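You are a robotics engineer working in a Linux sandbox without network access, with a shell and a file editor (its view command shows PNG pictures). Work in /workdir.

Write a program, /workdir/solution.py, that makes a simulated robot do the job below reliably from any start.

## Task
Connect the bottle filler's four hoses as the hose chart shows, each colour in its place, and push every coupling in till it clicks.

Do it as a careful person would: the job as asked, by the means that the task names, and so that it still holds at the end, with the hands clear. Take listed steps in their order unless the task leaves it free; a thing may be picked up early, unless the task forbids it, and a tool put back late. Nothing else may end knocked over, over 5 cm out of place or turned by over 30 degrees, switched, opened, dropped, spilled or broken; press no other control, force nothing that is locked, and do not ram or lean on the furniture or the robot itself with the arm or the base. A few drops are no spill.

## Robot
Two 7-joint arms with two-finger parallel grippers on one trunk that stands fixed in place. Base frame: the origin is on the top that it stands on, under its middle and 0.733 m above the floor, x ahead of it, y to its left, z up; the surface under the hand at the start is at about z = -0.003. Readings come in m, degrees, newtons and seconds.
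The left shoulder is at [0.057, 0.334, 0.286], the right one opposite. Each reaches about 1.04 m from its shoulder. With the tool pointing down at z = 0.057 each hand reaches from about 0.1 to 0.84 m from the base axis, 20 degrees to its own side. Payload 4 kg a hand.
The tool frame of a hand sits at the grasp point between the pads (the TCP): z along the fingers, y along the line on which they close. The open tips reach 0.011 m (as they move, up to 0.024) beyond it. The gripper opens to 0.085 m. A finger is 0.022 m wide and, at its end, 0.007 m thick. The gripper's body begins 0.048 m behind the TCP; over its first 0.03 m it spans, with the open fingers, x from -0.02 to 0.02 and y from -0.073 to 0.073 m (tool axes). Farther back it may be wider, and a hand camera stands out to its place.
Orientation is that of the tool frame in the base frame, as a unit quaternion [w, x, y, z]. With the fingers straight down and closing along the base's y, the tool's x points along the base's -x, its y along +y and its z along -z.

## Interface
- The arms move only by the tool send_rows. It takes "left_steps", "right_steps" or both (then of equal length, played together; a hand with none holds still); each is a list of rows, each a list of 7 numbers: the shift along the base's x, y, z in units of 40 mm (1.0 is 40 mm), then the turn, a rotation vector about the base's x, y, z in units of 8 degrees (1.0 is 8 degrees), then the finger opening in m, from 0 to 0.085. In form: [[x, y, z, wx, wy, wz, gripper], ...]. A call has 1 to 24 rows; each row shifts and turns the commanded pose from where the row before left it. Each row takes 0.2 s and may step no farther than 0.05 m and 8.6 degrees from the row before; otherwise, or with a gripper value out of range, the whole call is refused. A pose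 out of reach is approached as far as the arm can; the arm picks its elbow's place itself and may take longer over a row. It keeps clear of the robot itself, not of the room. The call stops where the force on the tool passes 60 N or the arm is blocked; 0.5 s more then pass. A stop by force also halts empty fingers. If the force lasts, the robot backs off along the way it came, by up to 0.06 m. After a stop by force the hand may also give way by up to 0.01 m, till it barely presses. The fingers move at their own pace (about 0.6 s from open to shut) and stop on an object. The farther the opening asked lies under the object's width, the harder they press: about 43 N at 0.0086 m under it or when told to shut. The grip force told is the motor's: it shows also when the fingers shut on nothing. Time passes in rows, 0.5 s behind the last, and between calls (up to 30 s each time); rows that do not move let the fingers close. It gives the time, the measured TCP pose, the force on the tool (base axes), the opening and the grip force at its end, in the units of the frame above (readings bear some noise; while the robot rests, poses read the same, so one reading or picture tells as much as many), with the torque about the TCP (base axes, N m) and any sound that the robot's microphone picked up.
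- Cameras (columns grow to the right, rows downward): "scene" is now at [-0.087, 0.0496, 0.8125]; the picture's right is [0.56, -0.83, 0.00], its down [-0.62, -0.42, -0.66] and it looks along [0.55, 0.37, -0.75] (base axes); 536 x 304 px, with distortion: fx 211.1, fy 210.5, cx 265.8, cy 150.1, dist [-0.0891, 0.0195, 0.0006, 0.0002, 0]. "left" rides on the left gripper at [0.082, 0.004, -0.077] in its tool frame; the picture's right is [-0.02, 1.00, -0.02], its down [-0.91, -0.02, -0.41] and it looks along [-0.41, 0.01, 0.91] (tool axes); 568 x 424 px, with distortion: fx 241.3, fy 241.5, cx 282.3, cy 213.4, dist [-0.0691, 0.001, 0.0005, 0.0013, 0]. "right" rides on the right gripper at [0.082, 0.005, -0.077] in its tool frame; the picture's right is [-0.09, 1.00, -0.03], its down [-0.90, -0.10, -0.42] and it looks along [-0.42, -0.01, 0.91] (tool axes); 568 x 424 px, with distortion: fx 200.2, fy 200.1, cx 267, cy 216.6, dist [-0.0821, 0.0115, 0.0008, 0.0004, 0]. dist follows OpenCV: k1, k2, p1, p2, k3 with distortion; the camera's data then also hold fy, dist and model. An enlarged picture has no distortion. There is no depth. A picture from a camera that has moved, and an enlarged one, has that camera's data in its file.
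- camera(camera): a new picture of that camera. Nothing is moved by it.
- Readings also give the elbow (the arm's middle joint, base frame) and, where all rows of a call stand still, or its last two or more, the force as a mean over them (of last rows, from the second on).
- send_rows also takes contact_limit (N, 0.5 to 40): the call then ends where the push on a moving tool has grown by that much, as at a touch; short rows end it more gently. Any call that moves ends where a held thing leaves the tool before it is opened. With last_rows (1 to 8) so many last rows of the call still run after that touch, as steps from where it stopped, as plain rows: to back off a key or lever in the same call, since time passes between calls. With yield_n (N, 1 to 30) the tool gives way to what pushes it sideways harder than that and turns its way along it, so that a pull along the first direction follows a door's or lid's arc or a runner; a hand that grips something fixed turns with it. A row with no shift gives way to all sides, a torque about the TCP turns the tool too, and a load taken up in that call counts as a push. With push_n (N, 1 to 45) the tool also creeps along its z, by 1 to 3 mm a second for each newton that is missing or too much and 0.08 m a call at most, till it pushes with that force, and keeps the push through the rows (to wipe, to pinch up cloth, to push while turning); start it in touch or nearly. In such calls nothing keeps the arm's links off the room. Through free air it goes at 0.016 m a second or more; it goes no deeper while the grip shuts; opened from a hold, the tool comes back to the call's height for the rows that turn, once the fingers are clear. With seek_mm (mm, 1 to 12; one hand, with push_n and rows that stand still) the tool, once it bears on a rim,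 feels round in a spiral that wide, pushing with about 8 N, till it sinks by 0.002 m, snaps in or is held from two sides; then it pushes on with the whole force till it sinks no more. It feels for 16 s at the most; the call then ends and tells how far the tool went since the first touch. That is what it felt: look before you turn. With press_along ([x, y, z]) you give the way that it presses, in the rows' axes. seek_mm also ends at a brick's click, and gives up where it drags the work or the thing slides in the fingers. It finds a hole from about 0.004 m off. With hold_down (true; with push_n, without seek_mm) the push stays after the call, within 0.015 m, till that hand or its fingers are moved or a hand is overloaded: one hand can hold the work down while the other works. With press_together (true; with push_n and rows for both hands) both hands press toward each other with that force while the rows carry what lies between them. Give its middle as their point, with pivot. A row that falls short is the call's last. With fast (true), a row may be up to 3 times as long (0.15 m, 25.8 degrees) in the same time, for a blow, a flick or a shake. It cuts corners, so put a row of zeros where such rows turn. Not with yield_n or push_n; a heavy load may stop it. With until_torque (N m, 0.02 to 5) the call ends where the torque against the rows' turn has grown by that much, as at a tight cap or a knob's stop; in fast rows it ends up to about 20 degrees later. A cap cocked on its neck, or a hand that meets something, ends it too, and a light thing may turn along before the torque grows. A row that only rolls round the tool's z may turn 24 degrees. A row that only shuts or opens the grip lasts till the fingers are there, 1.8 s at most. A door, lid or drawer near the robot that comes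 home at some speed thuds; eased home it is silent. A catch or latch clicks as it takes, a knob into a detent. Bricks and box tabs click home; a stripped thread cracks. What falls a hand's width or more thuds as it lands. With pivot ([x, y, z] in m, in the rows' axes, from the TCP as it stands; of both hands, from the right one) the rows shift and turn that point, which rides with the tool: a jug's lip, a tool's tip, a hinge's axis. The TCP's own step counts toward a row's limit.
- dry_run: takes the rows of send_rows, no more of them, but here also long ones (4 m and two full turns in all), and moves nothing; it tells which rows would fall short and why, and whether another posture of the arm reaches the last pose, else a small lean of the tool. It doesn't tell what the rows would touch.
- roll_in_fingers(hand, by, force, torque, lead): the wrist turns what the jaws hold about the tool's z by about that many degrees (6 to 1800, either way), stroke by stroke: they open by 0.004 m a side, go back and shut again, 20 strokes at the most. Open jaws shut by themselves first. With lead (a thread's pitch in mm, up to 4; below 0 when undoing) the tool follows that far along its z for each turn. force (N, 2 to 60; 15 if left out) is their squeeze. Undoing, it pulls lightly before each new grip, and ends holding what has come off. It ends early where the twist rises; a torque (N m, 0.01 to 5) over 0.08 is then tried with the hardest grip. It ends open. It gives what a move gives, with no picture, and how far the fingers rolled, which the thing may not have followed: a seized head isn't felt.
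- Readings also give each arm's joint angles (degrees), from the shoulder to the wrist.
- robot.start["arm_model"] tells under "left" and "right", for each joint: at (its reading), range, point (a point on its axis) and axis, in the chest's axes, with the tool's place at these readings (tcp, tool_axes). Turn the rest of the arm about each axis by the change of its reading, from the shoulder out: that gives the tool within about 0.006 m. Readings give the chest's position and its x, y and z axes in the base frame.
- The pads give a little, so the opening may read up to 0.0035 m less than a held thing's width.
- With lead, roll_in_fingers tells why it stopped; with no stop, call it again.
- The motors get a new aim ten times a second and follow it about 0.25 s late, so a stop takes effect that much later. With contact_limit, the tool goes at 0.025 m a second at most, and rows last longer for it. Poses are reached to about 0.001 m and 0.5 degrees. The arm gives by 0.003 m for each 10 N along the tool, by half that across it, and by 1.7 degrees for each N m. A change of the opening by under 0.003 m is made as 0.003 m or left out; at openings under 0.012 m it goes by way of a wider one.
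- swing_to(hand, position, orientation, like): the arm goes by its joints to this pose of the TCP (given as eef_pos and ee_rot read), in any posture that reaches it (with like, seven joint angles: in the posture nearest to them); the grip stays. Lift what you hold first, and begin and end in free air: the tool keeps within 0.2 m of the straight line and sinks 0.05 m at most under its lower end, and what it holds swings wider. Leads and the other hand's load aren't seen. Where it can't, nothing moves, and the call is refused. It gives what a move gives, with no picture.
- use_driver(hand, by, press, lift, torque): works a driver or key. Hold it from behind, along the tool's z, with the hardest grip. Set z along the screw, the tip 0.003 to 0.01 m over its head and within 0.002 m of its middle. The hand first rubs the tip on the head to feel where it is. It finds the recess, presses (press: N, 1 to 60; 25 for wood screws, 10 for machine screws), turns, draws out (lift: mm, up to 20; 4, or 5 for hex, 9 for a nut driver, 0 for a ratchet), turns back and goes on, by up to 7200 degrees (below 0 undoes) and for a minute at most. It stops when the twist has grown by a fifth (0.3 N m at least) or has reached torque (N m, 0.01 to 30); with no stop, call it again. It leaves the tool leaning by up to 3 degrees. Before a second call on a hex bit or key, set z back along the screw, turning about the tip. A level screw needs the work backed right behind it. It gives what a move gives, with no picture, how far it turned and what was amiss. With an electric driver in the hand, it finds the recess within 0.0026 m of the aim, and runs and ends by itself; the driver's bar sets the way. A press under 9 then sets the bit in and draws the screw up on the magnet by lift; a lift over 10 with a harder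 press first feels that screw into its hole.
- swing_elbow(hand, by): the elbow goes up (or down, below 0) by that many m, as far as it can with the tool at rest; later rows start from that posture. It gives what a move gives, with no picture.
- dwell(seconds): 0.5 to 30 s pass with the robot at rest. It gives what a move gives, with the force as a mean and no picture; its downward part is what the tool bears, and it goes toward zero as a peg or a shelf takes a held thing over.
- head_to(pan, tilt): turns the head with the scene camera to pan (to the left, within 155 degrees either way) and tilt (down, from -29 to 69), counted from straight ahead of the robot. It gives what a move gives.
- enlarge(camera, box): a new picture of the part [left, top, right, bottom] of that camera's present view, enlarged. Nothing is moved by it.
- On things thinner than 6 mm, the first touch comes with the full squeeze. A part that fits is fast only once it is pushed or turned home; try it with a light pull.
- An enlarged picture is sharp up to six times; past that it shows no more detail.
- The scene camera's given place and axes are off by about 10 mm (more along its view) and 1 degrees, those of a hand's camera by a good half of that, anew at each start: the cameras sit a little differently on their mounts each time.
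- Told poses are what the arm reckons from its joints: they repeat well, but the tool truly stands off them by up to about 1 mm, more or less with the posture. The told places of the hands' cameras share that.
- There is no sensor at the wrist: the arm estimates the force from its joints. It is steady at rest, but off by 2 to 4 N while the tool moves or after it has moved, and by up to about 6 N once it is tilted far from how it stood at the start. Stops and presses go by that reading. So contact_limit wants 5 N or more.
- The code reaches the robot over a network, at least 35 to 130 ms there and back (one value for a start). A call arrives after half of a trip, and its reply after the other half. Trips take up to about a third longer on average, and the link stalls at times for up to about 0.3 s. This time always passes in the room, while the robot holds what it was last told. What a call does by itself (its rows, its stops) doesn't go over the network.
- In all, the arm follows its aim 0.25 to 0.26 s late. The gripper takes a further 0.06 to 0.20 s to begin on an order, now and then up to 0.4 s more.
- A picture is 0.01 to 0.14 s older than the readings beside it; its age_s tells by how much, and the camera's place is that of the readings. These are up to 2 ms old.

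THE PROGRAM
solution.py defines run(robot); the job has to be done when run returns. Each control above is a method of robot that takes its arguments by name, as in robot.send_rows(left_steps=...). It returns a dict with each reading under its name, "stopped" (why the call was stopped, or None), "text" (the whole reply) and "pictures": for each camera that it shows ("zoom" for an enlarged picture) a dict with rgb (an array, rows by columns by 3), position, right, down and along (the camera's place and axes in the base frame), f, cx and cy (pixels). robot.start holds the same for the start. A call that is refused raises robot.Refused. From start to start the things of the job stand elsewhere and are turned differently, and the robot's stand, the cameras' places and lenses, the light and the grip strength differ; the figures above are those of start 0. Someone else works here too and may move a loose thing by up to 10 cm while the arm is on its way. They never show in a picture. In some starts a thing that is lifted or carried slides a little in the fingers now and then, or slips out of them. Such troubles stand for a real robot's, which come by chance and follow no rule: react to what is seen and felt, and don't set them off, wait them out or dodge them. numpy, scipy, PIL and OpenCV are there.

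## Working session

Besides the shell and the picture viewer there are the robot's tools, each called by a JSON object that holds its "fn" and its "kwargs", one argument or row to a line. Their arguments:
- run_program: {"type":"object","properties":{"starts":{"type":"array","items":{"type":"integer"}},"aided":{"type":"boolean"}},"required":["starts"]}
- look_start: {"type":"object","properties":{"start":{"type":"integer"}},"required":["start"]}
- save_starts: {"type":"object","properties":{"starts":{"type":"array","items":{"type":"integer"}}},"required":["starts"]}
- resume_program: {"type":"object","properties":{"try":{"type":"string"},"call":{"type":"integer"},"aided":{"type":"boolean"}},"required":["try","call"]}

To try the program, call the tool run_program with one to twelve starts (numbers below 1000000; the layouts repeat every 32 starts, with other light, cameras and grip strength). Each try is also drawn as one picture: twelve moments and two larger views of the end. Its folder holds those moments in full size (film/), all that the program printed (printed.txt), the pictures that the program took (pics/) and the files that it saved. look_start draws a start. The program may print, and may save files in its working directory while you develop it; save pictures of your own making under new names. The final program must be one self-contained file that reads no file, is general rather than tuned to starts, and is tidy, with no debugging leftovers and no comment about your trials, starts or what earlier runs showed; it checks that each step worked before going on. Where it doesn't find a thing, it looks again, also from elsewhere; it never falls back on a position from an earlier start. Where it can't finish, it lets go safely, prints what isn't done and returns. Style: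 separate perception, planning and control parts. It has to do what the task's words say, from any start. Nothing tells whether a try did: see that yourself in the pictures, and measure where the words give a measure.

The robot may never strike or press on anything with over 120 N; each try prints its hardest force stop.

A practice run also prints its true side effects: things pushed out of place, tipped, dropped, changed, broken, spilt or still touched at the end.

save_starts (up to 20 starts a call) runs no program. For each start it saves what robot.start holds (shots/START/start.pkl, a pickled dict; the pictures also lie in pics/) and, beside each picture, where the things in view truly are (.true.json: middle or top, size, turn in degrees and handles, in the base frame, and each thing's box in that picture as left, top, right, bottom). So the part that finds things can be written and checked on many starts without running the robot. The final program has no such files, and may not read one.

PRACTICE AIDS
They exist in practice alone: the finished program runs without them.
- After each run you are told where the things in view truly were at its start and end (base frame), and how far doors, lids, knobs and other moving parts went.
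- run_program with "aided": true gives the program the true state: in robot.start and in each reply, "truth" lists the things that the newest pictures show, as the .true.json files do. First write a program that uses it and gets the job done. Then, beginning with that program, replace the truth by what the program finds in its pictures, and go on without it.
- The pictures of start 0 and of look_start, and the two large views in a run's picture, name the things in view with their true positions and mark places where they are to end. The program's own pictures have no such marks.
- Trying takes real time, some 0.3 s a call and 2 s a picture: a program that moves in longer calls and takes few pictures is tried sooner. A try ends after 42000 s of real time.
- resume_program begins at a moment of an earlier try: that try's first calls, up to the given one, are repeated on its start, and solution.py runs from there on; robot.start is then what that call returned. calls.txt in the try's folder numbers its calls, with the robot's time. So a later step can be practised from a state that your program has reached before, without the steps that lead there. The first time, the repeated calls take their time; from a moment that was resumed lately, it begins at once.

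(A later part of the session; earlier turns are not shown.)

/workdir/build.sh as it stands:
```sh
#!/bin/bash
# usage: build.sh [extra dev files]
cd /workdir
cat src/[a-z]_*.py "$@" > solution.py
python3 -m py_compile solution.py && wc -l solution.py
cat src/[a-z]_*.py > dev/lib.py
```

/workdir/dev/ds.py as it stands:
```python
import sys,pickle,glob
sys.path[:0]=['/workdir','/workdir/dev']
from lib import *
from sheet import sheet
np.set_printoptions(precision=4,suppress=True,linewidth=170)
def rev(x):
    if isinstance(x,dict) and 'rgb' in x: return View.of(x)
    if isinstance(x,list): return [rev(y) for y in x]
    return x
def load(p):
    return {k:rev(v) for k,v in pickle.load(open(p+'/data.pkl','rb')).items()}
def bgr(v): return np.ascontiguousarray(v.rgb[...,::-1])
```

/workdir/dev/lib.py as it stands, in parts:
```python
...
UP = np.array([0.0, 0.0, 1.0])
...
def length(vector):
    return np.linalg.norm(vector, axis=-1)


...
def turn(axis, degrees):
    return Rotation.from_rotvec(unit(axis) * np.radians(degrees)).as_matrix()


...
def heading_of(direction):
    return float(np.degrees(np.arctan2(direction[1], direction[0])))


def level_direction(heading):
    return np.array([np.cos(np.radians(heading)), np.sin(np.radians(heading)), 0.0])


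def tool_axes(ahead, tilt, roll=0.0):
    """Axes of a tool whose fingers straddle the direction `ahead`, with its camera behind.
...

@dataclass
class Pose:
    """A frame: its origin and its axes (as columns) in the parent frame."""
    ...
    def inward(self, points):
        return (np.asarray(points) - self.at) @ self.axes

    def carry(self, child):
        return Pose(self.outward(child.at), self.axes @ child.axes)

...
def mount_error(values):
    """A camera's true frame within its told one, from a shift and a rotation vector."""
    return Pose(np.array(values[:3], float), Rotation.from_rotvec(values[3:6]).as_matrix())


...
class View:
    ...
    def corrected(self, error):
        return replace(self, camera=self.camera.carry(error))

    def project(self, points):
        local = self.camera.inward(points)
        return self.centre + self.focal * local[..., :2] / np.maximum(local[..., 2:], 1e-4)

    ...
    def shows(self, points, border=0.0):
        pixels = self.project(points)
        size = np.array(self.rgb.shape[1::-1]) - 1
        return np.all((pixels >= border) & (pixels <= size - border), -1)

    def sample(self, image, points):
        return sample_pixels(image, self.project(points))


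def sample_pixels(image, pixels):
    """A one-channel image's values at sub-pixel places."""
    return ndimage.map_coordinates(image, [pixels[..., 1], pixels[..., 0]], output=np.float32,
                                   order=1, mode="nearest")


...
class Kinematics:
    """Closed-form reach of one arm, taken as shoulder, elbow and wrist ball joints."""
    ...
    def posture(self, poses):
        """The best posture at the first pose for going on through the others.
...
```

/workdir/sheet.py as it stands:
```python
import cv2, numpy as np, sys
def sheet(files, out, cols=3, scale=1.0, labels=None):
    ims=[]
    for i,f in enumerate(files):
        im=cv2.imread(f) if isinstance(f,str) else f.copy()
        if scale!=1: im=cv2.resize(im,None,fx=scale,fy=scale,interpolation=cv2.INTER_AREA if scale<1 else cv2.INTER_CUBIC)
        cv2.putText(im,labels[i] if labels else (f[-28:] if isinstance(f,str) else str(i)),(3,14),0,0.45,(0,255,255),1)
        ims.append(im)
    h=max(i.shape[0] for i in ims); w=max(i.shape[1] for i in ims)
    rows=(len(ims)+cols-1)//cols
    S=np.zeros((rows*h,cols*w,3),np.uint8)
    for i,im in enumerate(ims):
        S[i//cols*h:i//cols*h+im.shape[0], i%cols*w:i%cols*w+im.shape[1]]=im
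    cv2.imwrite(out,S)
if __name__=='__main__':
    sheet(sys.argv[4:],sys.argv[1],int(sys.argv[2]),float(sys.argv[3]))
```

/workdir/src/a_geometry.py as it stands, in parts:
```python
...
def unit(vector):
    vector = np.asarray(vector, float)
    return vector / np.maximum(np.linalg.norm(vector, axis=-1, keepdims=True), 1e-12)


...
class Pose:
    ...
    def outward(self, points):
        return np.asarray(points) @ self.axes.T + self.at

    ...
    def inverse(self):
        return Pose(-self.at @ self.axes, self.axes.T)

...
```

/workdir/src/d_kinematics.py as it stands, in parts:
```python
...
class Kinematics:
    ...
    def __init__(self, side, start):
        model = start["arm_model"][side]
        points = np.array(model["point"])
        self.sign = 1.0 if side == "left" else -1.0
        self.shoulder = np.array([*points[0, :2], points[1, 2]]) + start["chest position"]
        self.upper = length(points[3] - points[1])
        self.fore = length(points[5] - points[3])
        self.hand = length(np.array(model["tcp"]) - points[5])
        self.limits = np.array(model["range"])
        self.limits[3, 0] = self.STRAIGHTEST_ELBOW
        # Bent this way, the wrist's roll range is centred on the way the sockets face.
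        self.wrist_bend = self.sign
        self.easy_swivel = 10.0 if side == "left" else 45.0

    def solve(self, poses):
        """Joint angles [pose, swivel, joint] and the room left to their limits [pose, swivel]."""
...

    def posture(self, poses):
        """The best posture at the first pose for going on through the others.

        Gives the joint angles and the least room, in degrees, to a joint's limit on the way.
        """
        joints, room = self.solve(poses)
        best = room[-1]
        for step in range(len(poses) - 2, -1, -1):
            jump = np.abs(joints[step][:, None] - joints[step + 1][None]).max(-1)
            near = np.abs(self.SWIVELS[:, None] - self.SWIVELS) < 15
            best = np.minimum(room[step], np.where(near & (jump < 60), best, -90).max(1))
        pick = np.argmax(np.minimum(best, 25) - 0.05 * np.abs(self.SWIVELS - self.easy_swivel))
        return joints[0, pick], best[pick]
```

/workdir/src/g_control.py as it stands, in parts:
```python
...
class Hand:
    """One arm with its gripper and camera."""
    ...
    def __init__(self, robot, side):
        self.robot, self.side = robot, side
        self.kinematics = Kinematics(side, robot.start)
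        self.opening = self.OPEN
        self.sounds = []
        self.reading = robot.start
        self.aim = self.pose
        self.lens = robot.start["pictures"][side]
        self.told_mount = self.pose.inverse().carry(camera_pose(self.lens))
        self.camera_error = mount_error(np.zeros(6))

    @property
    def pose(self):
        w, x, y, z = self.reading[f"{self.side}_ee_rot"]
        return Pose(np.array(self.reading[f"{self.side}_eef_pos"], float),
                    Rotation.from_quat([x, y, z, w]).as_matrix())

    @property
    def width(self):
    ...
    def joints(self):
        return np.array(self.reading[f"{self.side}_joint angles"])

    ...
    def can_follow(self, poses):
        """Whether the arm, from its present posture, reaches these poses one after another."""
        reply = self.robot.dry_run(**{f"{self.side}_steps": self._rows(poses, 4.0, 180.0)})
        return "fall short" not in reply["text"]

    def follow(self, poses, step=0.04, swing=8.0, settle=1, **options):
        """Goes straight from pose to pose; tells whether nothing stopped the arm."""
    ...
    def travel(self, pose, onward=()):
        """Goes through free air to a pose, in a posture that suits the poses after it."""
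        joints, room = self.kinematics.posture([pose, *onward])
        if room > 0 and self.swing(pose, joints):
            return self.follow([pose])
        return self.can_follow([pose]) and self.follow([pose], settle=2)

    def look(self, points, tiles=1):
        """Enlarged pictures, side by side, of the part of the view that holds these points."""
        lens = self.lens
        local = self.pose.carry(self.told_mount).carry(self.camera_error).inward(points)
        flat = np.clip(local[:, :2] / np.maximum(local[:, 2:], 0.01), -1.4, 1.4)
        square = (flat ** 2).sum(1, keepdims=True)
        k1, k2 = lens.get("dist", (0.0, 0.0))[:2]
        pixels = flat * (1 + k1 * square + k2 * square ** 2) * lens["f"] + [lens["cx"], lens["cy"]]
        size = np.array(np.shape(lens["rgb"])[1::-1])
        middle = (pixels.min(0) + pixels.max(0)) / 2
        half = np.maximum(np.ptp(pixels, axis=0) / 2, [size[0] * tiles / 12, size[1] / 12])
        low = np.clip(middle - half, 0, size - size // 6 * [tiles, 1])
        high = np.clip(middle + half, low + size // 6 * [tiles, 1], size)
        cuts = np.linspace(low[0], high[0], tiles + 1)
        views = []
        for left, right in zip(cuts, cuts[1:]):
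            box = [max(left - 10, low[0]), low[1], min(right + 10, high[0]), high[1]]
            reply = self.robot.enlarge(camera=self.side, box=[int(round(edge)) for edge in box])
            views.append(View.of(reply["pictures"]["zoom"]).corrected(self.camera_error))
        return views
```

View /workdir/tmp/a.png

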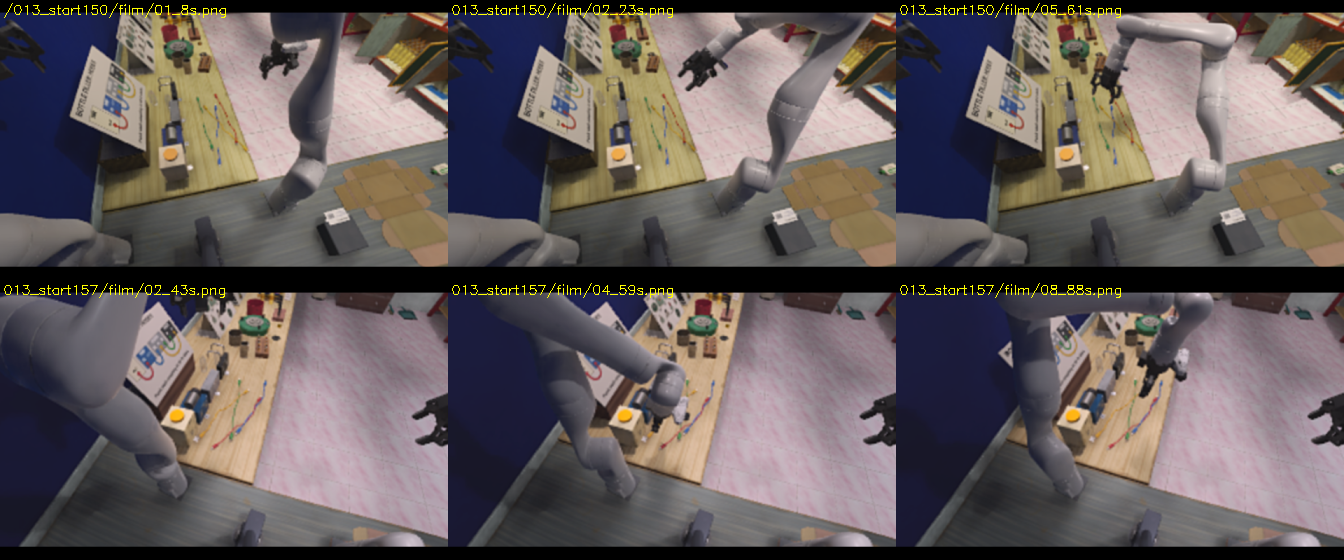

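```bash
cd /workdir && cat > src/c_1sockets.py <<'EOF'
# ======================================================================================
# Perception: the row of sockets
# ======================================================================================

SOCKET_NAMES = ("tank OUT", "pump IN", "pump OUT", "splitter IN", "splitter A", "splitter B",
                "spout B", "spout A")
SOCKET_SPACING = np.array([0.0, 0.104, 0.167, 0.240, 0.294, 0.348, 0.424, 0.495])
SOCKET_HEIGHT = 0.055
HOLE_RADIUS, RING_RADIUS = 0.005, 0.012


@dataclass
class Row:
    """The filler's eight sockets, from the tank to the last spout."""
    sockets: np.ndarray

    def __post_init__(self):
        middle = self.sockets.mean(0)
        along = np.linalg.svd((self.sockets - middle) * [1, 1, 0])[2][0]
        self.along = along * np.sign(along @ (self.sockets[-1] - self.sockets[0]))
        self.inward = np.cross(UP, self.along)
        origin = middle + self.along * (self.along @ (self.sockets[0] - middle)) - SOCKET_HEIGHT * UP
        # On the bench under the tank's socket: x along the row, y into the sockets.
        self.frame = Pose(origin, np.column_stack([self.along, self.inward, UP]))


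def grey_of(view, blur):
    return cv2.GaussianBlur(view.rgb.astype(np.float32).mean(2), (0, 0), blur)


def face_circle(along, radius, count):
    angles = np.linspace(0, 2 * np.pi, count, endpoint=False)[:, None]
    return radius * (np.cos(angles) * along + np.sin(angles) * UP)


def ring_response(view, centres, along):
    """How much each place looks like a dark hole in an evenly light ring."""
    grey = grey_of(view, 0.7)
    hole = np.array([view.sample(grey, centres + offset)
                     for offset in face_circle(along, 0.5 * HOLE_RADIUS, 4)])
    ring = np.array([view.sample(grey, centres + offset)
                     for offset in face_circle(along, 0.48 * (HOLE_RADIUS + RING_RADIUS), 10)])
    contrast = ring.mean(0) - hole.mean(0) - 2 * ring.std(0) - hole.std(0)
    return np.where(view.shows(centres, 8), contrast / (ring.mean(0) + 5), -1.0)


def find_row(views):
    """The rough places of the sockets, from one standpoint; None if they are not all there."""
    x, y = np.meshgrid(np.arange(0.1, 1.1, 0.0015), np.arange(0.1, 0.7, 0.0018))
    grid = np.stack([x, y + views[0].camera.at[1], np.full_like(x, SOCKET_HEIGHT - 0.004)], -1)
    response = np.max([ring_response(view, grid, level_direction(0)) for view in views], 0)
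    is_peak = (response == ndimage.maximum_filter(response, 9)) & (response > 0.02)
    order = np.argsort(-response[is_peak])[:60]
    peaks = grid[is_peak][order]
    weights = np.minimum(response[is_peak][order] / 0.12, 1.0)

    best_score, best = 5.0, None
    for (i, j), (first, last) in itertools.product(((0, 7), (1, 6)), itertools.permutations(peaks, 2)):
        stride = (last - first) / (SOCKET_SPACING[j] - SOCKET_SPACING[i])
        if not 0.85 < length(stride) < 1.15 or abs(heading_of(stride)) > 25:
            continue
        guess = first + np.outer(SOCKET_SPACING - SOCKET_SPACING[i], stride)
        offsets = peaks - guess[:, None]
        misfit = (offsets @ stride / 0.014) ** 2 + (offsets @ np.cross(UP, stride) / 0.005) ** 2
        votes = weights * np.exp(-misfit ** 2)
        if votes.max(1).sum() > best_score:
            best_score = votes.max(1).sum()
            best = np.where(votes.max(1)[:, None] > 0.2, peaks[votes.argmax(1)], guess)
    return None if best is None else Row(best)


def spot_socket(view, guess, along, window):
    """The pixel at the middle of the socket that lies within `window` of a guess, or None."""
    if not view.shows(guess + face_circle(along, RING_RADIUS + 0.002, 8)).all():
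        return None
    steps = np.arange(-window, window, 0.0007)
    places = guess + steps[:, None, None] * along + steps[None, :, None] * UP
    response = ring_response(view, places, along)
    if response.max() < 0.05:
        return None
    rough = places[np.unravel_index(response.argmax(), response.shape)]
    grey = grey_of(view, 0.8)
    circles = np.array([face_circle(along, radius, 32) for radius in np.arange(0.002, 0.0135, 0.0005)])

    def unevenness(shift):
        values = view.sample(grey, rough + (shift[0] * along + shift[1] * UP) / 1000 + circles)
        return ((values - values.mean(1, keepdims=True)) / values.std()).ravel()

    shift, misfit = fit(unevenness, np.zeros(2), 0.05, 0.3)
    if np.std(misfit) > 0.5 or length(shift) > 2.5:
        return None
    return view.project(rough + (shift[0] * along + shift[1] * UP) / 1000)


def calibrate(row, sightings):
    """Finds the sockets and the camera's mounting error together.

    A sighting is (view with its told camera, socket number, pixel). Gives the row, the
    error and the typical miss of a sight line in metres.
    """
    numbers = np.array([number for _, number, _ in sightings])
    origins = np.array([view.camera.at for view, _, _ in sightings])
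    axes = np.array([view.camera.axes for view, _, _ in sightings])
    seen = np.array([(pixel - view.centre) / view.focal for view, _, pixel in sightings])
    units = np.repeat([0.008, 0.012], 3)

    def unpack(values):
        return Row(row.sockets + values[6:].reshape(-1, 3) * 0.05), mount_error(values[:6] * units)

    def misses(values):
        found, error = unpack(values)
        local = error.inward(np.einsum("ni,nij->nj", found.sockets[numbers] - origins, axes))
        return local[:, :2] - seen * local[:, 2:]

    def residuals(values):
        found, _ = unpack(values)
        out_of_line = found.frame.inward(found.sockets)[:, 1:] - [0, SOCKET_HEIGHT]
        return np.concatenate([misses(values).ravel() / 0.0004, out_of_line.ravel() / LINE, values])

    values, _ = fit(residuals, np.zeros(6 + row.sockets.size), 1e-4, 2.0)
    return *unpack(values), float(np.median(length(misses(values))))
LINE=0.01

EOF
python3 - <<'EOF'
import re
p='/workdir/src/a_geometry.py'
s=open(p).read()
s=s.replace('''@dataclass
class Pose:''','''def fit(residuals, guess, step, scale, loss="soft_l1"):
    """Robust least squares with slopes taken over a fixed step; gives values and residuals."""
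    def slopes(values):
        return np.column_stack([(residuals(values + nudge) - residuals(values - nudge)) / (2 * step)
                                for nudge in np.eye(len(values)) * step])

    result = least_squares(residuals, guess, slopes, loss=loss, f_scale=scale, max_nfev=40,
                           ftol=1e-5, xtol=1e-5)
    return result.x, result.fun


@dataclass
class Pose:''')
open(p,'w').write(s)
EOF
cat src/[a-z]_*.py > dev/lib.py
cat > tmp/t.py <<'EOF'
import sys; sys.path.insert(0,'/workdir/dev')
from ds import *
import time
for s in (128,150,157):
    D=load(f'runs/013_start{s}')
    t=time.time(); row=find_row(D['cal'][:2]); print(s,time.time()-t, find_row(D['over']) is not None)
    S=[]; err=mount_error(np.zeros(6))
    for k,v in enumerate(D['cal']):
        n0=len(S)
        for i in range(8):
            p=spot_socket(v.corrected(err),row.sockets[i],row.along,0.02 if k<4 else 0.012)
            if p is not None: S.append((v,i,p))
        if k>=2:
            row,err,m=calibrate(row,S)
        print(k,[i for _,i,_ in S[n0:]],(err.at*1000).round(1),Rotation.from_matrix(err.axes).as_rotvec(degrees=True).round(2),row.frame.at, round(m*1000,2) if k>=2 else '')
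    print(time.time()-t); print((row.frame.inward(row.sockets).T*1000).round(1),heading_of(row.along),heading_of(D['row'][1][:,0]))
    print([ (round(t['centre'][2],4),t['size']) for t in D['truth'].values() if 'coupling' in t['name']][:4])
    print({t['name'] for t in D['truth'].values()})
EOF
python3 tmp/t.py
```

```text
128 0.47412967681884766 True
0 [4, 5, 6] [0. 0. 0.] [0. 0. 0.] [ 0.2605  0.1828 -0.004 ] 
1 [0, 1, 2, 3] [0. 0. 0.] [0. 0. 0.] [ 0.2605  0.1828 -0.004 ] 
2 [0, 1, 2] [-3.2  1.7  1.9] [ 0.16  0.05 -0.31] [0.2704 0.1778 0.0039] 0.01
3 [0, 1, 2] [-9.1 -3.8  4.3] [ 0.26 -0.18 -0.31] [ 0.2729  0.1853 -0.004 ] 0.02
4 [1, 2, 3, 4] [-8.3 -1.4  5. ] [ 0.16 -0.1  -0.29] [ 0.2711  0.1862 -0.0027] 0.06
5 [1, 2, 3, 4] [-8.1 -1.3  4.5] [ 0.14 -0.2  -0.31] [ 0.2713  0.1864 -0.0026] 0.09
6 [3, 4, 5, 6] [-8.  -1.1  4.6] [ 0.18 -0.21 -0.31] [ 0.2713  0.1865 -0.0026] 0.08
7 [4, 5, 6, 7] [-7.8 -0.8  4.5] [ 0.19 -0.26 -0.3 ] [ 0.2711  0.1867 -0.0023] 0.09
8 [5, 6, 7] [-7.8 -0.8  4.7] [ 0.22 -0.24 -0.3 ] [ 0.2711  0.1868 -0.0023] 0.1
2.2740440368652344
[[  0.  103.8 166.4 240.7 294.9 349.1 428.  500.5]
 [ -0.1  -0.2  -0.4   0.4   0.4   0.5  -0.2  -0.4]
 [ 54.1  54.5  54.8  55.   55.2  55.2  55.6  55.7]] 0.2565837503858012 0.0
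[(0.006, [0.017, 0.017, 0.05]), (0.006, [0.017, 0.017, 0.05]), (0.006, [0.017, 0.017, 0.05]), (0.006, [0.017, 0.017, 0.05])]
{'yellow hose coupling', 'yellow hose', 'blue hose coupling', 'green hose coupling', 'red hose', 'hose chart', 'blue hose', 'green hose', 'small empty bottle', 'red hose coupling'}
150 0.4265010356903076 True
0 [5, 6, 7] [0. 0. 0.] [0. 0. 0.] [ 0.3515 -0.0077 -0.004 ] 
1 [1, 2, 3, 4] [0. 0. 0.] [0. 0. 0.] [ 0.3515 -0.0077 -0.004 ] 
2 [0, 1, 2] [-1.8  2.  -9.9] [0.07 0.05 0.05] [ 0.337  -0.0035 -0.0137] 0.0
3 [0, 1, 2, 3] [ -0.1   3.5 -10.1] [-0.36 -0.53  0.02] [ 0.3328  0.006  -0.0157] 0.05
4 [1, 2, 3, 4, 5] [ -1.6   2.8 -10.3] [-0.42 -0.6   0.04] [ 0.3345  0.0061 -0.0157] 0.1
5 [1, 2, 3, 4, 5] [ -1.9   2.8 -10.1] [-0.43 -0.55 -0.  ] [ 0.3345  0.006  -0.016 ] 0.09
6 [3, 4, 5, 6] [-1.9  3.5 -9.8] [-0.3  -0.55  0.02] [ 0.3346  0.0056 -0.0165] 0.14
7 [4, 5, 6, 7] [-1.8  3.9 -9.7] [-0.29 -0.56  0.04] [ 0.3346  0.0051 -0.0165] 0.17
8 [5, 6, 7] [-1.7  4.  -9.8] [-0.29 -0.58  0.05] [ 0.3346  0.0055 -0.0162] 0.19
2.160954475402832
[[  0.  107.2 162.9 246.8 295.  343.3 433.3 499.1]
 [  1.    0.4   0.4  -1.4  -1.4  -1.3   0.8   1.5]
 [ 55.6  55.6  55.6  55.3  55.4  55.2  54.   53.2]] -4.4403861097918185 -4.0
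[(-0.002, [0.015, 0.015, 0.045]), (-0.002, [0.015, 0.015, 0.045]), (-0.002, [0.015, 0.015, 0.045]), (-0.002, [0.015, 0.015, 0.045])]
{'yellow hose coupling', 'yellow hose', 'blue hose coupling', 'green hose coupling', 'red hose', 'hose chart', 'blue hose', 'green hose', 'small empty bottle', 'red hose coupling'}
157 0.47078943252563477 False
0 [4, 5, 6, 7] [0. 0. 0.] [0. 0. 0.] [ 0.2876  0.362  -0.004 ] 
1 [0, 1, 2] [0. 0. 0.] [0. 0. 0.] [ 0.2876  0.362  -0.004 ] 
2 [0, 1, 2] [ 5.1 -4.1  2. ] [-0.2  -0.07 -0.19] [ 0.2871  0.3633 -0.0077] 0.02
3 [0, 1, 2] [ 6.6 -1.9  3.6] [-0.12 -0.35 -0.24] [ 0.2813  0.3688 -0.0097] 0.01
4 [1, 2, 3] [ 6.7 -2.4  3.5] [-0.1  -0.33 -0.25] [ 0.2813  0.3683 -0.0106] 0.02
5 [1, 2, 3, 4] [ 6.5 -2.6  3.3] [-0.15 -0.33 -0.24] [ 0.2814  0.3683 -0.0106] 0.04
6 [3, 4, 5, 6] [ 6.6 -2.6  3.3] [-0.14 -0.34 -0.26] [ 0.2814  0.3683 -0.0104] 0.06
7 [4, 5, 6, 7] [ 6.7 -2.5  3.3] [-0.13 -0.36 -0.27] [ 0.2813  0.3683 -0.0104] 0.06
8 [5, 6, 7] [ 6.7 -2.5  3.4] [-0.11 -0.36 -0.26] [ 0.2814  0.3684 -0.0103] 0.06
2.148289442062378
[[  0.  106.1 164.2 244.9 295.1 345.2 431.1 498.8]
 [  0.2   0.2   0.3  -0.4  -0.5  -0.6   0.3   0.6]
 [ 54.6  54.8  54.8  54.8  55.2  55.4  55.3  55.2]] 6.357179213276706 6.000000000000001
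[(0.002, [0.015, 0.015, 0.046]), (0.003, [0.015, 0.015, 0.046]), (0.003, [0.015, 0.015, 0.046]), (0.002, [0.015, 0.015, 0.046])]
{'yellow hose coupling', 'yellow hose', 'blue hose coupling', 'green hose coupling', 'red hose', 'hose chart', 'blue hose', 'green hose', 'small empty bottle', 'red hose coupling'}
```

```bash
cd /workdir && cat > dev/layouts.py <<'EOF'
from ds import *
import json
def layout(s):
    st=pickle.load(open(f'/workdir/shots/{s}/start.pkl','rb'))
    T={}
    for f in glob.glob(f'/workdir/shots/{s}/pics/*.true.json'):
        J=json.load(open(f)); J=J if isinstance(J,list) else J.get('things',J)
        for t in J: T[(t['name'],tuple(np.round(t['centre'],2)))]=t
    ch=[t for t in T.values() if t['name']=='hose chart'][0]
    A=turn(UP,ch['yaw']); o=np.array(ch['centre'])+A@[-0.243,-0.277,0]; o[2]=-0.005
    return st,Pose(o,A),list(T.values())
EOF
cat > tmp/t.py <<'EOF'
import sys; sys.path.insert(0,'/workdir/dev')
from layouts import *
for s in (0,1,2,9,10,17,18,20,22,27,29):
    st,row,T=layout(s); K=Kinematics('left' if s==29 else 'right',st)
    if s!=29: K.limits[4,1]=30
    print(s,row.at.round(2))
    for tilt in (15,25,35,48):
        r=[]
        for u in SOCKET_SPACING:
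            P=[row.carry(Pose(np.array([u,v,0.07]),tool_axes(level_direction(90),tilt))) for v in (-0.07,-0.03)]
            j,room=K.posture(P); r.append(f'{room:4.0f}({j[5]:4.0f})')
        print('  ',tilt,' '.join(r))
EOF
python3 tmp/t.py
```

```text
0 [ 0.27  0.19 -0.  ]
   15   35( -40)   47( -43)   42( -46)   36( -52)   32( -58)   23( -65)  -36( -88)  -90( -88)
   25   26( -29)   39( -29)   44( -32)   33( -38)   27( -45)   30( -54)   -2( -68)  -71( -83)
   35   18( -23)   32( -15)   42( -18)   37( -29)   28( -35)   31( -45)   17( -58)  -49( -79)
   48   11( -30)   26( -10)   36(  -5)   36( -17)   35( -27)   26( -35)   26( -50)  -29( -76)
1 [ 0.31  0.18 -0.  ]
   15   39( -41)   43( -46)   37( -50)   32( -58)   23( -65)  -19( -78)  -84( -88) -130( -88)
   25   31( -27)   43( -32)   33( -37)   25( -45)   29( -55)   13( -64)  -60( -84) -109( -84)
   35   24( -16)   41( -18)   38( -28)   26( -36)   29( -47)   25( -58)  -39( -80)  -92( -81)
   48   18( -17)   35(  -5)   36( -16)   31( -29)   33( -40)   27( -49)  -20( -70)  -88( -78)
2 [ 0.28  0.01 -0.  ]
   15    9( -33)   23( -35)   33( -38)   41( -43)   36( -48)   32( -54)   27( -64)   -2( -79)
   25    1( -25)   17( -22)   28( -26)   34( -32)   28( -38)   32( -47)   26( -57)   13( -70)
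   35   -4( -25)   13( -10)   24( -13)   35( -26)   26( -32)   30( -42)   32( -55)   21( -67)
   48   -9( -34)   10(  -7)   21( -10)   35( -23)   29( -29)   33( -39)   26( -50)   25( -65)
9 [ 0.25  0.11 -0.  ]
   15   19( -38)   29( -38)   37( -40)   45( -43)   40( -47)   35( -52)   30( -61)    6( -73)
   25   10( -32)   21( -26)   29( -26)   41( -29)   36( -34)   29( -39)   31( -52)   22( -63)
   35    2( -36)   14( -19)   23( -14)   35( -16)   27( -21)   30( -31)   31( -44)   31( -57)
   48   -6( -53)    8( -25)   18( -12)   30(  -4)   39( -15)   38( -25)   35( -38)   26( -49)
10 [ 0.37  0.12 -0.  ]
   15   35( -39)   45( -44)   39( -48)   33( -55)   30( -62)    8( -72)  -65( -88) -111( -88)
   25   27( -26)   42( -30)   35( -35)   27( -43)   31( -52)   24( -61)  -40( -84)  -91( -84)
   35   21( -16)   37( -16)   27( -22)   27( -34)   31( -44)   25( -53)  -20( -73)  -87( -81)
   48   14( -19)   31(  -4)   40( -15)   34( -28)   25( -35)   28( -46)    5( -62)  -70( -78)
17 [ 0.25  0.19 -0.  ]
   15   35( -40)   47( -43)   43( -46)   37( -52)   33( -57)   25( -64)  -32( -84)  -90( -88)
   25   26( -29)   38( -29)   45( -32)   33( -38)   27( -44)   31( -53)    4( -66)  -66( -83)
   35   18( -23)   31( -15)   41( -17)   26( -25)   29( -34)   32( -44)   20( -57)  -44( -79)
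   48   10( -32)   25( -11)   35(  -5)   39( -16)   37( -26)   27( -34)   27( -49)  -24( -71)
18 [ 0.31  0.01 -0.  ]
   15   14( -33)   31( -38)   42( -42)   35( -48)   32( -54)   28( -61)   12( -75)  -60( -91)
   25    9( -21)   26( -25)   36( -31)   27( -39)   31( -48)   27( -55)   22( -68)  -45( -89)
   35    4( -13)   22( -13)   34( -25)   35( -37)   29( -43)   25( -50)   28( -65)  -33( -87)
   48    2( -15)   20( -11)   25( -18)   27( -31)   31( -41)   26( -48)   26( -63)  -25( -86)
20 [ 0.29  0.03 -0.  ]
   15   13( -34)   27( -37)   37( -40)   39( -45)   35( -50)   31( -56)   27( -67)  -29( -90)
   25    6( -25)   21( -23)   32( -27)   33( -34)   27( -40)   31( -49)   25( -60)   -6( -76)
   35   -0( -23)   17( -11)   28( -15)   34( -27)   25( -33)   30( -43)   31( -56)   10( -69)
   48   -5( -31)   13(  -7)   25( -11)   39( -23)   29( -30)   32( -40)   25( -51)   17( -66)
22 [ 0.36 -0.02 -0.  ]
   15   17( -34)   34( -39)   39( -44)   33( -51)   30( -57)   27( -65)  -15( -83)  -83( -91)
   25   12( -21)   30( -27)   31( -33)   33( -45)   29( -51)   25( -59)    7( -75)  -69( -89)
   35    8( -10)   27( -17)   30( -28)   32( -40)   26( -47)   31( -57)   15( -71)  -59( -87)
   48    6(  -7)   25( -14)   34( -26)   34( -38)   28( -45)   29( -55)   20( -68)  -51( -87)
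27 [ 0.34  0.04 -0.  ]
   15   21( -35)   36( -40)   41( -44)   35( -50)   31( -56)   28( -64)  -16( -81)  -82( -90)
   25   14( -23)   31( -26)   36( -32)   27( -40)   31( -49)   27( -56)   10( -71)  -64( -87)
   35    9( -15)   27( -14)   38( -25)   26( -33)   30( -43)   25( -51)   19( -65)  -50( -85)
   48    5( -18)   23(  -4)   30( -16)   29( -29)   33( -40)   27( -47)   25( -63)  -39( -83)
29 [ 0.28  0.37 -0.  ]
   15    2(  31)   20(  38)   31(  43)   45(  50)   57(  55)   56(  61)   35(  73)  -14(  98)
   25    6(  41)   22(  48)   33(  52)   47(  58)   54(  63)   49(  68)   31(  79)  -23(  99)
   35   10(  50)   26(  57)   36(  61)   50(  66)   46(  71)   41(  76)   26(  86)  -35( 101)
   48   17(  62)   31(  69)   41(  73)   39(  78)   35(  82)   31(  86)   16(  96)  -52( 105)
```

```bash
cd /workdir && cat > tmp/t.py <<'EOF'
import sys; sys.path.insert(0,'/workdir/dev')
from layouts import *
for s in (0,1,2,9,10,18,22,29):
    st,row,T=layout(s); K=Kinematics('left' if s==29 else 'right',st)
    if s!=29: K.limits[4,1]=30
    print(s,row.at.round(2))
    for tilt in (25,35,48):
        r=[]
        for u in SOCKET_SPACING[[0,1,2,5,6,7]]:
            best=None
            for roll in range(-50,21,5):
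                P=[row.carry(Pose(np.array([u,v,0.07]),tool_axes(level_direction(90),tilt,roll))) for v in (-0.07,-0.03)]
                j,room=K.posture(P); sc=min(room,20)-0.2*abs(roll)
                if best is None or sc>best[0]: best=(sc,room,roll,j)
            r.append(f'{best[1]:3.0f}(r{best[2]:3d},j6{best[3][5]:4.0f})')
        print('  ',tilt,' '.join(r))
print(K.upper,K.fore,K.hand)
EOF
python3 tmp/t.py
```

```text
0 [ 0.27  0.19 -0.  ]
   25  26(r  0,j6 -29)  39(r  0,j6 -29)  44(r  0,j6 -32)  30(r  0,j6 -54)  27(r-10,j6 -49)  27(r-25,j6 -37)
   35  21(r  5,j6 -16)  32(r  0,j6 -15)  42(r  0,j6 -18)  31(r  0,j6 -45)  27(r -5,j6 -50)  25(r-20,j6 -38)
   48  21(r 20,j6  -6)  26(r  0,j6 -10)  36(r  0,j6  -5)  26(r  0,j6 -35)  26(r  0,j6 -50)  20(r-15,j6 -44)
1 [ 0.31  0.18 -0.  ]
   25  31(r  0,j6 -27)  43(r  0,j6 -32)  33(r  0,j6 -37)  25(r -5,j6 -56)  23(r-20,j6 -43)  21(r-35,j6 -30)
   35  24(r  0,j6 -16)  41(r  0,j6 -18)  38(r  0,j6 -28)  25(r  0,j6 -58)  21(r-15,j6 -45)  25(r-35,j6 -25)
   48  21(r  5,j6 -11)  35(r  0,j6  -5)  36(r  0,j6 -16)  27(r  0,j6 -49)  25(r-15,j6 -43)  22(r-35,j6 -30)
2 [ 0.28  0.01 -0.  ]
   25  15(r 20,j6 -21)  21(r  5,j6 -24)  28(r  0,j6 -26)  32(r  0,j6 -47)  26(r  0,j6 -57)  26(r -5,j6 -61)
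   35  10(r 20,j6  -9)  20(r 10,j6 -15)  24(r  0,j6 -13)  30(r  0,j6 -42)  32(r  0,j6 -55)  21(r  0,j6 -67)
   48   4(r 20,j6  -2)  20(r 15,j6 -15)  21(r  0,j6 -10)  33(r  0,j6 -39)  26(r  0,j6 -50)  25(r  0,j6 -65)
9 [ 0.25  0.11 -0.  ]
   25  19(r 20,j6 -16)  21(r  0,j6 -26)  29(r  0,j6 -26)  29(r  0,j6 -39)  31(r  0,j6 -52)  22(r  0,j6 -63)
   35  12(r 20,j6  -6)  20(r 10,j6 -10)  23(r  0,j6 -14)  30(r  0,j6 -31)  31(r  0,j6 -44)  31(r  0,j6 -57)
   48   3(r 20,j6 -24)  19(r 20,j6  -6)  21(r  5,j6  -6)  38(r  0,j6 -25)  35(r  0,j6 -38)  26(r  0,j6 -49)
10 [ 0.37  0.12 -0.  ]
   25  27(r  0,j6 -26)  42(r  0,j6 -30)  35(r  0,j6 -35)  24(r  0,j6 -61)  23(r-15,j6 -48)  22(r-30,j6 -35)
   35  21(r  0,j6 -16)  37(r  0,j6 -16)  27(r  0,j6 -22)  25(r  0,j6 -53)  20(r-10,j6 -52)  26(r-30,j6 -30)
   48  20(r 10,j6  -7)  31(r  0,j6  -4)  40(r  0,j6 -15)  28(r  0,j6 -46)  26(r-10,j6 -47)  24(r-30,j6 -34)
18 [ 0.31  0.01 -0.  ]
   25  20(r 15,j6 -26)  26(r  0,j6 -25)  36(r  0,j6 -31)  27(r  0,j6 -55)  22(r  0,j6 -68)  23(r-15,j6 -54)
   35  19(r 20,j6 -23)  22(r  0,j6 -13)  34(r  0,j6 -25)  25(r  0,j6 -50)  28(r  0,j6 -65)  26(r-15,j6 -54)
   48  14(r 20,j6 -14)  20(r  0,j6 -11)  25(r  0,j6 -18)  26(r  0,j6 -48)  26(r  0,j6 -63)  24(r-15,j6 -56)
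22 [ 0.36 -0.02 -0.  ]
   25  20(r 10,j6 -25)  30(r  0,j6 -27)  31(r  0,j6 -33)  25(r  0,j6 -59)  22(r -5,j6 -64)  23(r-20,j6 -50)
   35  20(r 15,j6 -23)  27(r  0,j6 -17)  30(r  0,j6 -28)  31(r  0,j6 -57)  26(r -5,j6 -62)  23(r-20,j6 -49)
   48  19(r 20,j6 -23)  25(r  0,j6 -14)  34(r  0,j6 -26)  29(r  0,j6 -55)  20(r  0,j6 -68)  19(r-20,j6 -55)
29 [ 0.28  0.37 -0.  ]
   25  20(r 20,j6  55)  22(r  0,j6  48)  33(r  0,j6  52)  49(r  0,j6  68)  31(r  0,j6  79)  22(r-10,j6  75)
   35  19(r 15,j6  58)  26(r  0,j6  57)  36(r  0,j6  61)  41(r  0,j6  76)  26(r  0,j6  86)  24(r-15,j6  76)
   48  21(r 10,j6  65)  31(r  0,j6  69)  41(r  0,j6  73)  31(r  0,j6  86)  25(r -5,j6  90)  24(r-25,j6  80)
0.4208007248092617 0.31441838368645053 0.30950027463638863
```

```bash
cd /workdir
cat > src/b_view.py <<'EOF'
# ======================================================================================
# Perception: pictures
# ======================================================================================

def camera_pose(picture):
    axes = np.column_stack([picture["right"], picture["down"], picture["along"]])
    return Pose(np.array(picture["position"], float), Rotation.from_matrix(axes).as_matrix())


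def mount_error(values):
    """A camera's true frame within its told one, from a shift and a rotation vector."""
    return Pose(np.array(values[:3], float), Rotation.from_rotvec(values[3:6]).as_matrix())


def sample_pixels(image, pixels):
    """A one-channel image's values at sub-pixel places."""
    return ndimage.map_coordinates(image, [pixels[..., 1], pixels[..., 0]], output=np.float32,
                                   order=1, mode="nearest")


@dataclass
class View:
    """A picture with its pinhole camera; `clear` marks the pixels that show the room."""
    rgb: np.ndarray
    clear: np.ndarray
    camera: Pose
    focal: float
    centre: np.ndarray

    @classmethod
    def stitched(cls, tiles, low, high, focal):
        """Joins enlarged pictures from one standpoint; low and high bound the sight slopes."""
        size = tuple(int(extent) for extent in np.ceil((high - low) * focal))
        rgb, clear = np.zeros((*size[::-1], 3), np.uint8), np.zeros(size[::-1], np.uint8)
        for tile in tiles:
            zoom = focal / tile["f"]
            shift = -low * focal - zoom * np.array([tile["cx"], tile["cy"]])
            warp = np.column_stack([np.eye(2) * zoom, shift])
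            colours = np.asarray(tile["rgb"], np.uint8)
            inside = cv2.warpAffine(np.full(colours.shape[:2], 255, np.uint8), warp, size) == 255
            rgb[inside], clear[inside] = cv2.warpAffine(colours, warp, size)[inside], 1
        return cls(rgb, clear, camera_pose(tiles[0]), focal, -low * focal)

    def corrected(self, error):
        return replace(self, camera=self.camera.carry(error))

    def project(self, points):
        local = self.camera.inward(points)
        return self.centre + self.focal * local[..., :2] / np.maximum(local[..., 2:], 1e-3)

    def depth(self, points):
        return (points - self.camera.at) @ self.camera.axes[:, 2]

    def rays(self, pixels):
        flat = (np.asarray(pixels, float) - self.centre) / self.focal
        return unit(np.concatenate([flat, np.ones_like(flat[..., :1])], -1) @ self.camera.axes.T)

    def sample(self, image, points):
        return sample_pixels(image, self.project(points))

    def shows(self, points):
        pixels = np.rint(self.project(points)).astype(int)
        within = np.clip(pixels, 0, np.array(self.clear.shape[::-1]) - 1)
        return (pixels == within).all(-1) & (self.clear[within[..., 1], within[..., 0]] > 0)

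    def silhouette(self, solids):
        """The pixels covered by convex solids, each given by its corners."""
        covered = np.zeros_like(self.clear)
        for corners in solids:
            cv2.fillConvexPoly(covered, cv2.convexHull(self.project(corners).astype(np.int32)), 1)
        return covered > 0


EOF
python3 - <<'EOF'
p='/workdir/src/a_geometry.py'
s=open(p).read()
s=s.replace('''def fit(residuals''','''def lattice(low, high, count=2):
    """Points spread evenly through a box; with a count of two, its corners."""
    return np.array(list(itertools.product(*np.linspace(low, high, count).T)))


def fit(residuals''')
open(p,'w').write(s)
p='/workdir/src/c_1sockets.py'
s=open(p).read()
s=s.replace("view.shows(centres, 8)","view.shows(centres)")
s=s.replace("[0.0, 0.104, 0.167, 0.240, 0.294, 0.348, 0.424, 0.495])","[0.0, 0.104, 0.166, 0.241, 0.295, 0.349, 0.428, 0.501])")
s=s.replace('''        origin = middle + self.along * (self.along @ (self.sockets[0] - middle)) - SOCKET_HEIGHT * UP
''','''        places = (self.sockets - middle) @ self.along
        # The spans within the pump, the splitter and the spouts tell the size of all parts.
        spans = np.array([0, -1, 1, -1, 0, 1, -1, 1])
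        self.scale = float(np.clip(spans @ places / (spans @ SOCKET_SPACING), 0.85, 1.15))
        self.height = SOCKET_HEIGHT * self.scale
        origin = middle + self.along * places[0] - self.height * UP
''')
s=s.replace('''[0, SOCKET_HEIGHT]
        return np.concatenate([misses(values).ravel() / 0.0004, out_of_line.ravel() / LINE, values])''','''[0, found.height]
        return np.concatenate([misses(values).ravel() / 0.0004,
                               (out_of_line / [0.003, 0.001]).ravel(), values])''').replace("LINE=0.01\n","\n")
open(p,'w').write(s)
p='/workdir/src/d_kinematics.py'
s=open(p).read()
s=s.replace('''        self.wrist_bend = self.sign
''','''        self.wrist_bend = self.sign
        if side == "right":
            self.limits[4, 1] = 30.0
''')
s=s.replace('''    def posture(self, poses):''','''    def room(self, poses):
        """For each pose by itself, the most room to the joints' limits that a posture leaves."""
        return self.solve(poses)[1].max(1)

    def posture(self, poses):''')
open(p,'w').write(s)
p='/workdir/src/g_control.py'
s=open(p).read()
s=s[:s.index("    def look(self")]+'''    def look(self, points, focal=520.0):
        """A view, enlarged to about this focal length, of the part that holds these points."""
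        lens = self.lens
        size, centre = np.array(np.shape(lens["rgb"])[1::-1]), np.array([lens["cx"], lens["cy"]])
        k1, k2 = lens.get("dist", (0.0, 0.0))[:2]
        local = self.pose.carry(self.mount).inward(points)
        slopes = local[:, :2] / np.maximum(local[:, 2:], 0.01)
        low = np.clip(slopes.min(0), 1.1 * self.field[0], self.field[1] - 0.2)
        high = np.clip(slopes.max(0), low + 0.2, 1.1 * self.field[1])
        counts = np.maximum(np.ceil((high - low) * focal / size - 0.2), 1).astype(int)
        span = (high - low) / counts
        tiles = []
        for place in np.ndindex(*counts):
            part = lattice(low + span * place - 0.01, low + span * place + span + 0.01, 3)
            square = (part ** 2).sum(1, keepdims=True)
            pixels = part * (1 + k1 * square + k2 * square ** 2) * lens["f"] + centre
            first = np.clip(pixels.min(0), 0, size - 30)
            box = [int(edge) for edge in (*first, *np.clip(pixels.max(0) + 1, first + 30, size))]
            tiles.append(self.robot.enlarge(camera=self.side, box=box)["pictures"]["zoom"])
        view = View.stitched(tiles, low, high, focal).corrected(self.camera_error)
        view.clear[view.silhouette(self.pose.outward(lattice(*box))
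                                   for box in finger_boxes(self.width))] = 0
        return view


'''
s=s.replace('''        self.camera_error = mount_error(np.zeros(6))
''','''        self.camera_error = mount_error(np.zeros(6))
        corners = np.array([(0, 0), np.shape(self.lens["rgb"])[1::-1]])
        self.field = np.clip((corners - [self.lens["cx"], self.lens["cy"]]) / self.lens["f"],
                             [-1.2, -0.9], [1.2, 0.9])

    @property
    def mount(self):
        return self.told_mount.carry(self.camera_error)
''')
open(p,'w').write(s)
EOF
cat > src/e_1space.py <<'EOF'
# ======================================================================================
# Planning: room for the hand
# ======================================================================================

def tip_reach(opening):
    """How far the finger tips stand beyond the TCP."""
    return 0.024 - 0.013 * (opening / 0.085) ** 2.5


def finger_boxes(opening):
    """Both fingers as stacks of boxes (low corner, high corner) in the tool frame."""
    tip, inner = tip_reach(max(opening, 0.0)), opening / 2
    knuckle = 0.064 + 0.2 * inner
    # From the tip backward: the end of each step, its half width and its outer face.
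    steps = [(0.012, 0.011, inner + 0.008), (0.026, 0.011, inner + 0.013),
             (0.040, 0.012, inner + 0.019), (0.056, 0.019, inner + 0.036),
             (0.072, 0.020, (inner + 0.040 + knuckle) / 2), (0.105, 0.022, knuckle)]
    boxes, start = [], 0.0
    for end, half, outer in steps:
        boxes += [[[-half, inner, tip - end], [half, outer, tip - start]],
                  [[-half, -outer, tip - end], [half, -inner, tip - start]]]
        start = end
    return np.array(boxes)


PALM_BOXES = np.array([[[-0.02, -0.04, -0.085], [0.02, 0.04, -0.048]],
                       [[-0.062, -0.046, -0.20], [0.08, 0.046, -0.08]],
                       [[0.07, -0.02, -0.11], [0.107, 0.026, -0.068]]])


def viewpoint(hand, row, standpoint, region):
    """The tool pose that shows the most of a region from near a standpoint (both in the row's frame)."""
    wanted, region = row.frame.outward(standpoint), row.frame.outward(region)
    homeward = unit((hand.kinematics.shoulder - wanted) * [1, 1, 0])
    poses, costs = [], []
    for heading, tilt, roll, retreat in itertools.product(
            (70, 90, 110), range(-25, 46, 7), range(-30, 21, 10), (-0.05, 0.0, 0.05, 0.1, 0.16)):
        axes = row.frame.axes @ tool_axes(level_direction(heading), tilt, roll)
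        pose = Pose(wanted + retreat * homeward - axes @ hand.mount.at, axes)
        local = pose.carry(hand.mount).inward(region)
        slopes = local[:, :2] / np.maximum(local[:, 2:], 0.01)
        above_fingers = [hand.field[1, 0], 0.22]
        shown = ((slopes > hand.field[0]) & (slopes < above_fingers)).all(1).mean()
        poses.append(pose)
        costs.append(3 * abs(retreat) - shown + 0.05 * np.ptp(slopes, axis=0).prod())
    cramped = np.maximum(18 - hand.kinematics.room(poses), 0)
    return poses[np.argmin(np.array(costs) + 0.05 * cramped)]


EOF
cat > dev/collect.py <<'EOF'
import pickle, sys, time
CAL=[(0.06,120,30,0,[0.17,-0.2,0.24]),(0.08,90,15,-20,[0.0,-0.18,0.25]),(0.14,50,35,0,[0.02,-0.2,0.24]),(0.2,130,25,-10,[0.28,-0.2,0.24]),(0.3,90,40,-10,[0.28,-0.22,0.21]),(0.38,45,35,0,[0.27,-0.2,0.23]),(0.43,80,25,-30,[0.36,-0.19,0.22])]
def run(robot):
    sys.stdout=open('log.txt','w',buffering=1)
    D={'truth':{}}
    def tr(r):
        for t in r.get('truth',[]): D['truth'][(t['name'],tuple(np.round(t['centre'],2)))]=t
    H={s:Hand(robot,s) for s in ('left','right')}
    def go(h,pose,tag):
        ok=h.travel(pose); print(tag,ok,round(h.kinematics.posture([pose])[1]),h.joints.round(),h.reading['time'],(1000*(h.pose.at-pose.at)).round(1),pose.at.round(2)); return ok
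    def park(h,y):
        p=Pose(np.array([0.30,y,0.50]),h.pose.axes); print('park',h.can_follow([p]),h.follow([p]),h.joints.round(),h.reading[h.side+'_elbow'])
    park(H['left'],H['left'].pose.at[1]+0.08); h=H['right']; y=h.pose.at[1]
    go(h,Pose(np.array([0.55,y+0.05,0.31]),tool_axes(level_direction(90),25)),'over')
    D['over']=h.look(lattice([0.15,y+0.15,0.03],[0.98,y+0.45,0.08],3),600)
    row=find_row([D['over']])
    if row is not None:
        if row.frame.at[1]>0.28:
            park(h,-0.3); h=H['left']
        D['side']=h.side; D['cal']=[]; D['rough']=row.sockets; S=[]
        def cam(at,head,tilt,roll):
            A=row.frame.axes@tool_axes(level_direction(head),tilt,roll); return Pose(row.frame.outward(at)-A@h.mount.at,A)
        def spot(v,w):
            raw=v.corrected(h.camera_error.inverse()); D['cal'].append(raw); n=len(S)
            for i in range(8):
                p=spot_socket(v,row.sockets[i],row.along,w)
                if p is not None: S.append((raw,i,p))
            print([i for _,i,_ in S[n:]])
        go(h,cam([0.245,-0.24,0.30],85,42,-10),'chart')
        D['chart']=h.look(row.frame.outward(lattice([0.0,0.27,0.11],[0.5,0.28,0.36])))
        spot(h.look(row.frame.outward(lattice([-0.05,-0.02,0.02],[0.55,0.02,0.09]))),0.02)
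        for k,(u,head,tilt,roll,c) in enumerate(CAL):
            if go(h,cam(c,head,tilt,roll),'cal'):
                spot(h.look(row.frame.outward(lattice([u-0.13,-0.02,0.03],[u+0.13,0.02,0.08]))),0.022 if k<2 else 0.012)
                row,h.camera_error,m=calibrate(row,S)
        print(row.scale,row.frame.at,m,h.camera_error.at)
        D['sockets']=row.sockets; D['survey']=[]
        reg=lattice([-0.12,-0.36,0.01],[0.63,0.0,0.03],5)
        for c in [(0.38,-0.33,0.36),(0.22,-0.08,0.35),(0.06,-0.31,0.36)]:
            t=time.time(); p=viewpoint(h,row,c,reg); print(time.time()-t)
            if go(h,p,'survey'):
                D['survey'].append(h.look(row.frame.outward(reg))); tr(robot.camera(camera=h.side))
    def plain(x):
        if isinstance(x,View): return dict(rgb=cv2.imencode('.png',x.rgb)[1],clear=cv2.imencode('.png',x.clear)[1],at=x.camera.at,axes=x.camera.axes,f=x.focal,c=x.centre)
        if isinstance(x,(list,tuple)): return [plain(y) for y in x]
        return x
    pickle.dump({k:plain(v) for k,v in D.items()},open('data.pkl','wb'))
EOF
sed -i "s/return View.of(x)/return View(cv2.imdecode(x['rgb'],-1),cv2.imdecode(x['clear'],-1),Pose(x['at'],x['axes']),x['f'],x['c'])/" dev/ds.py
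./build.sh dev/collect.py; df -h /workdir | tail -1
```

```text
603 solution.py
/dev/vda        252G  1.7G   80G   3% /
```

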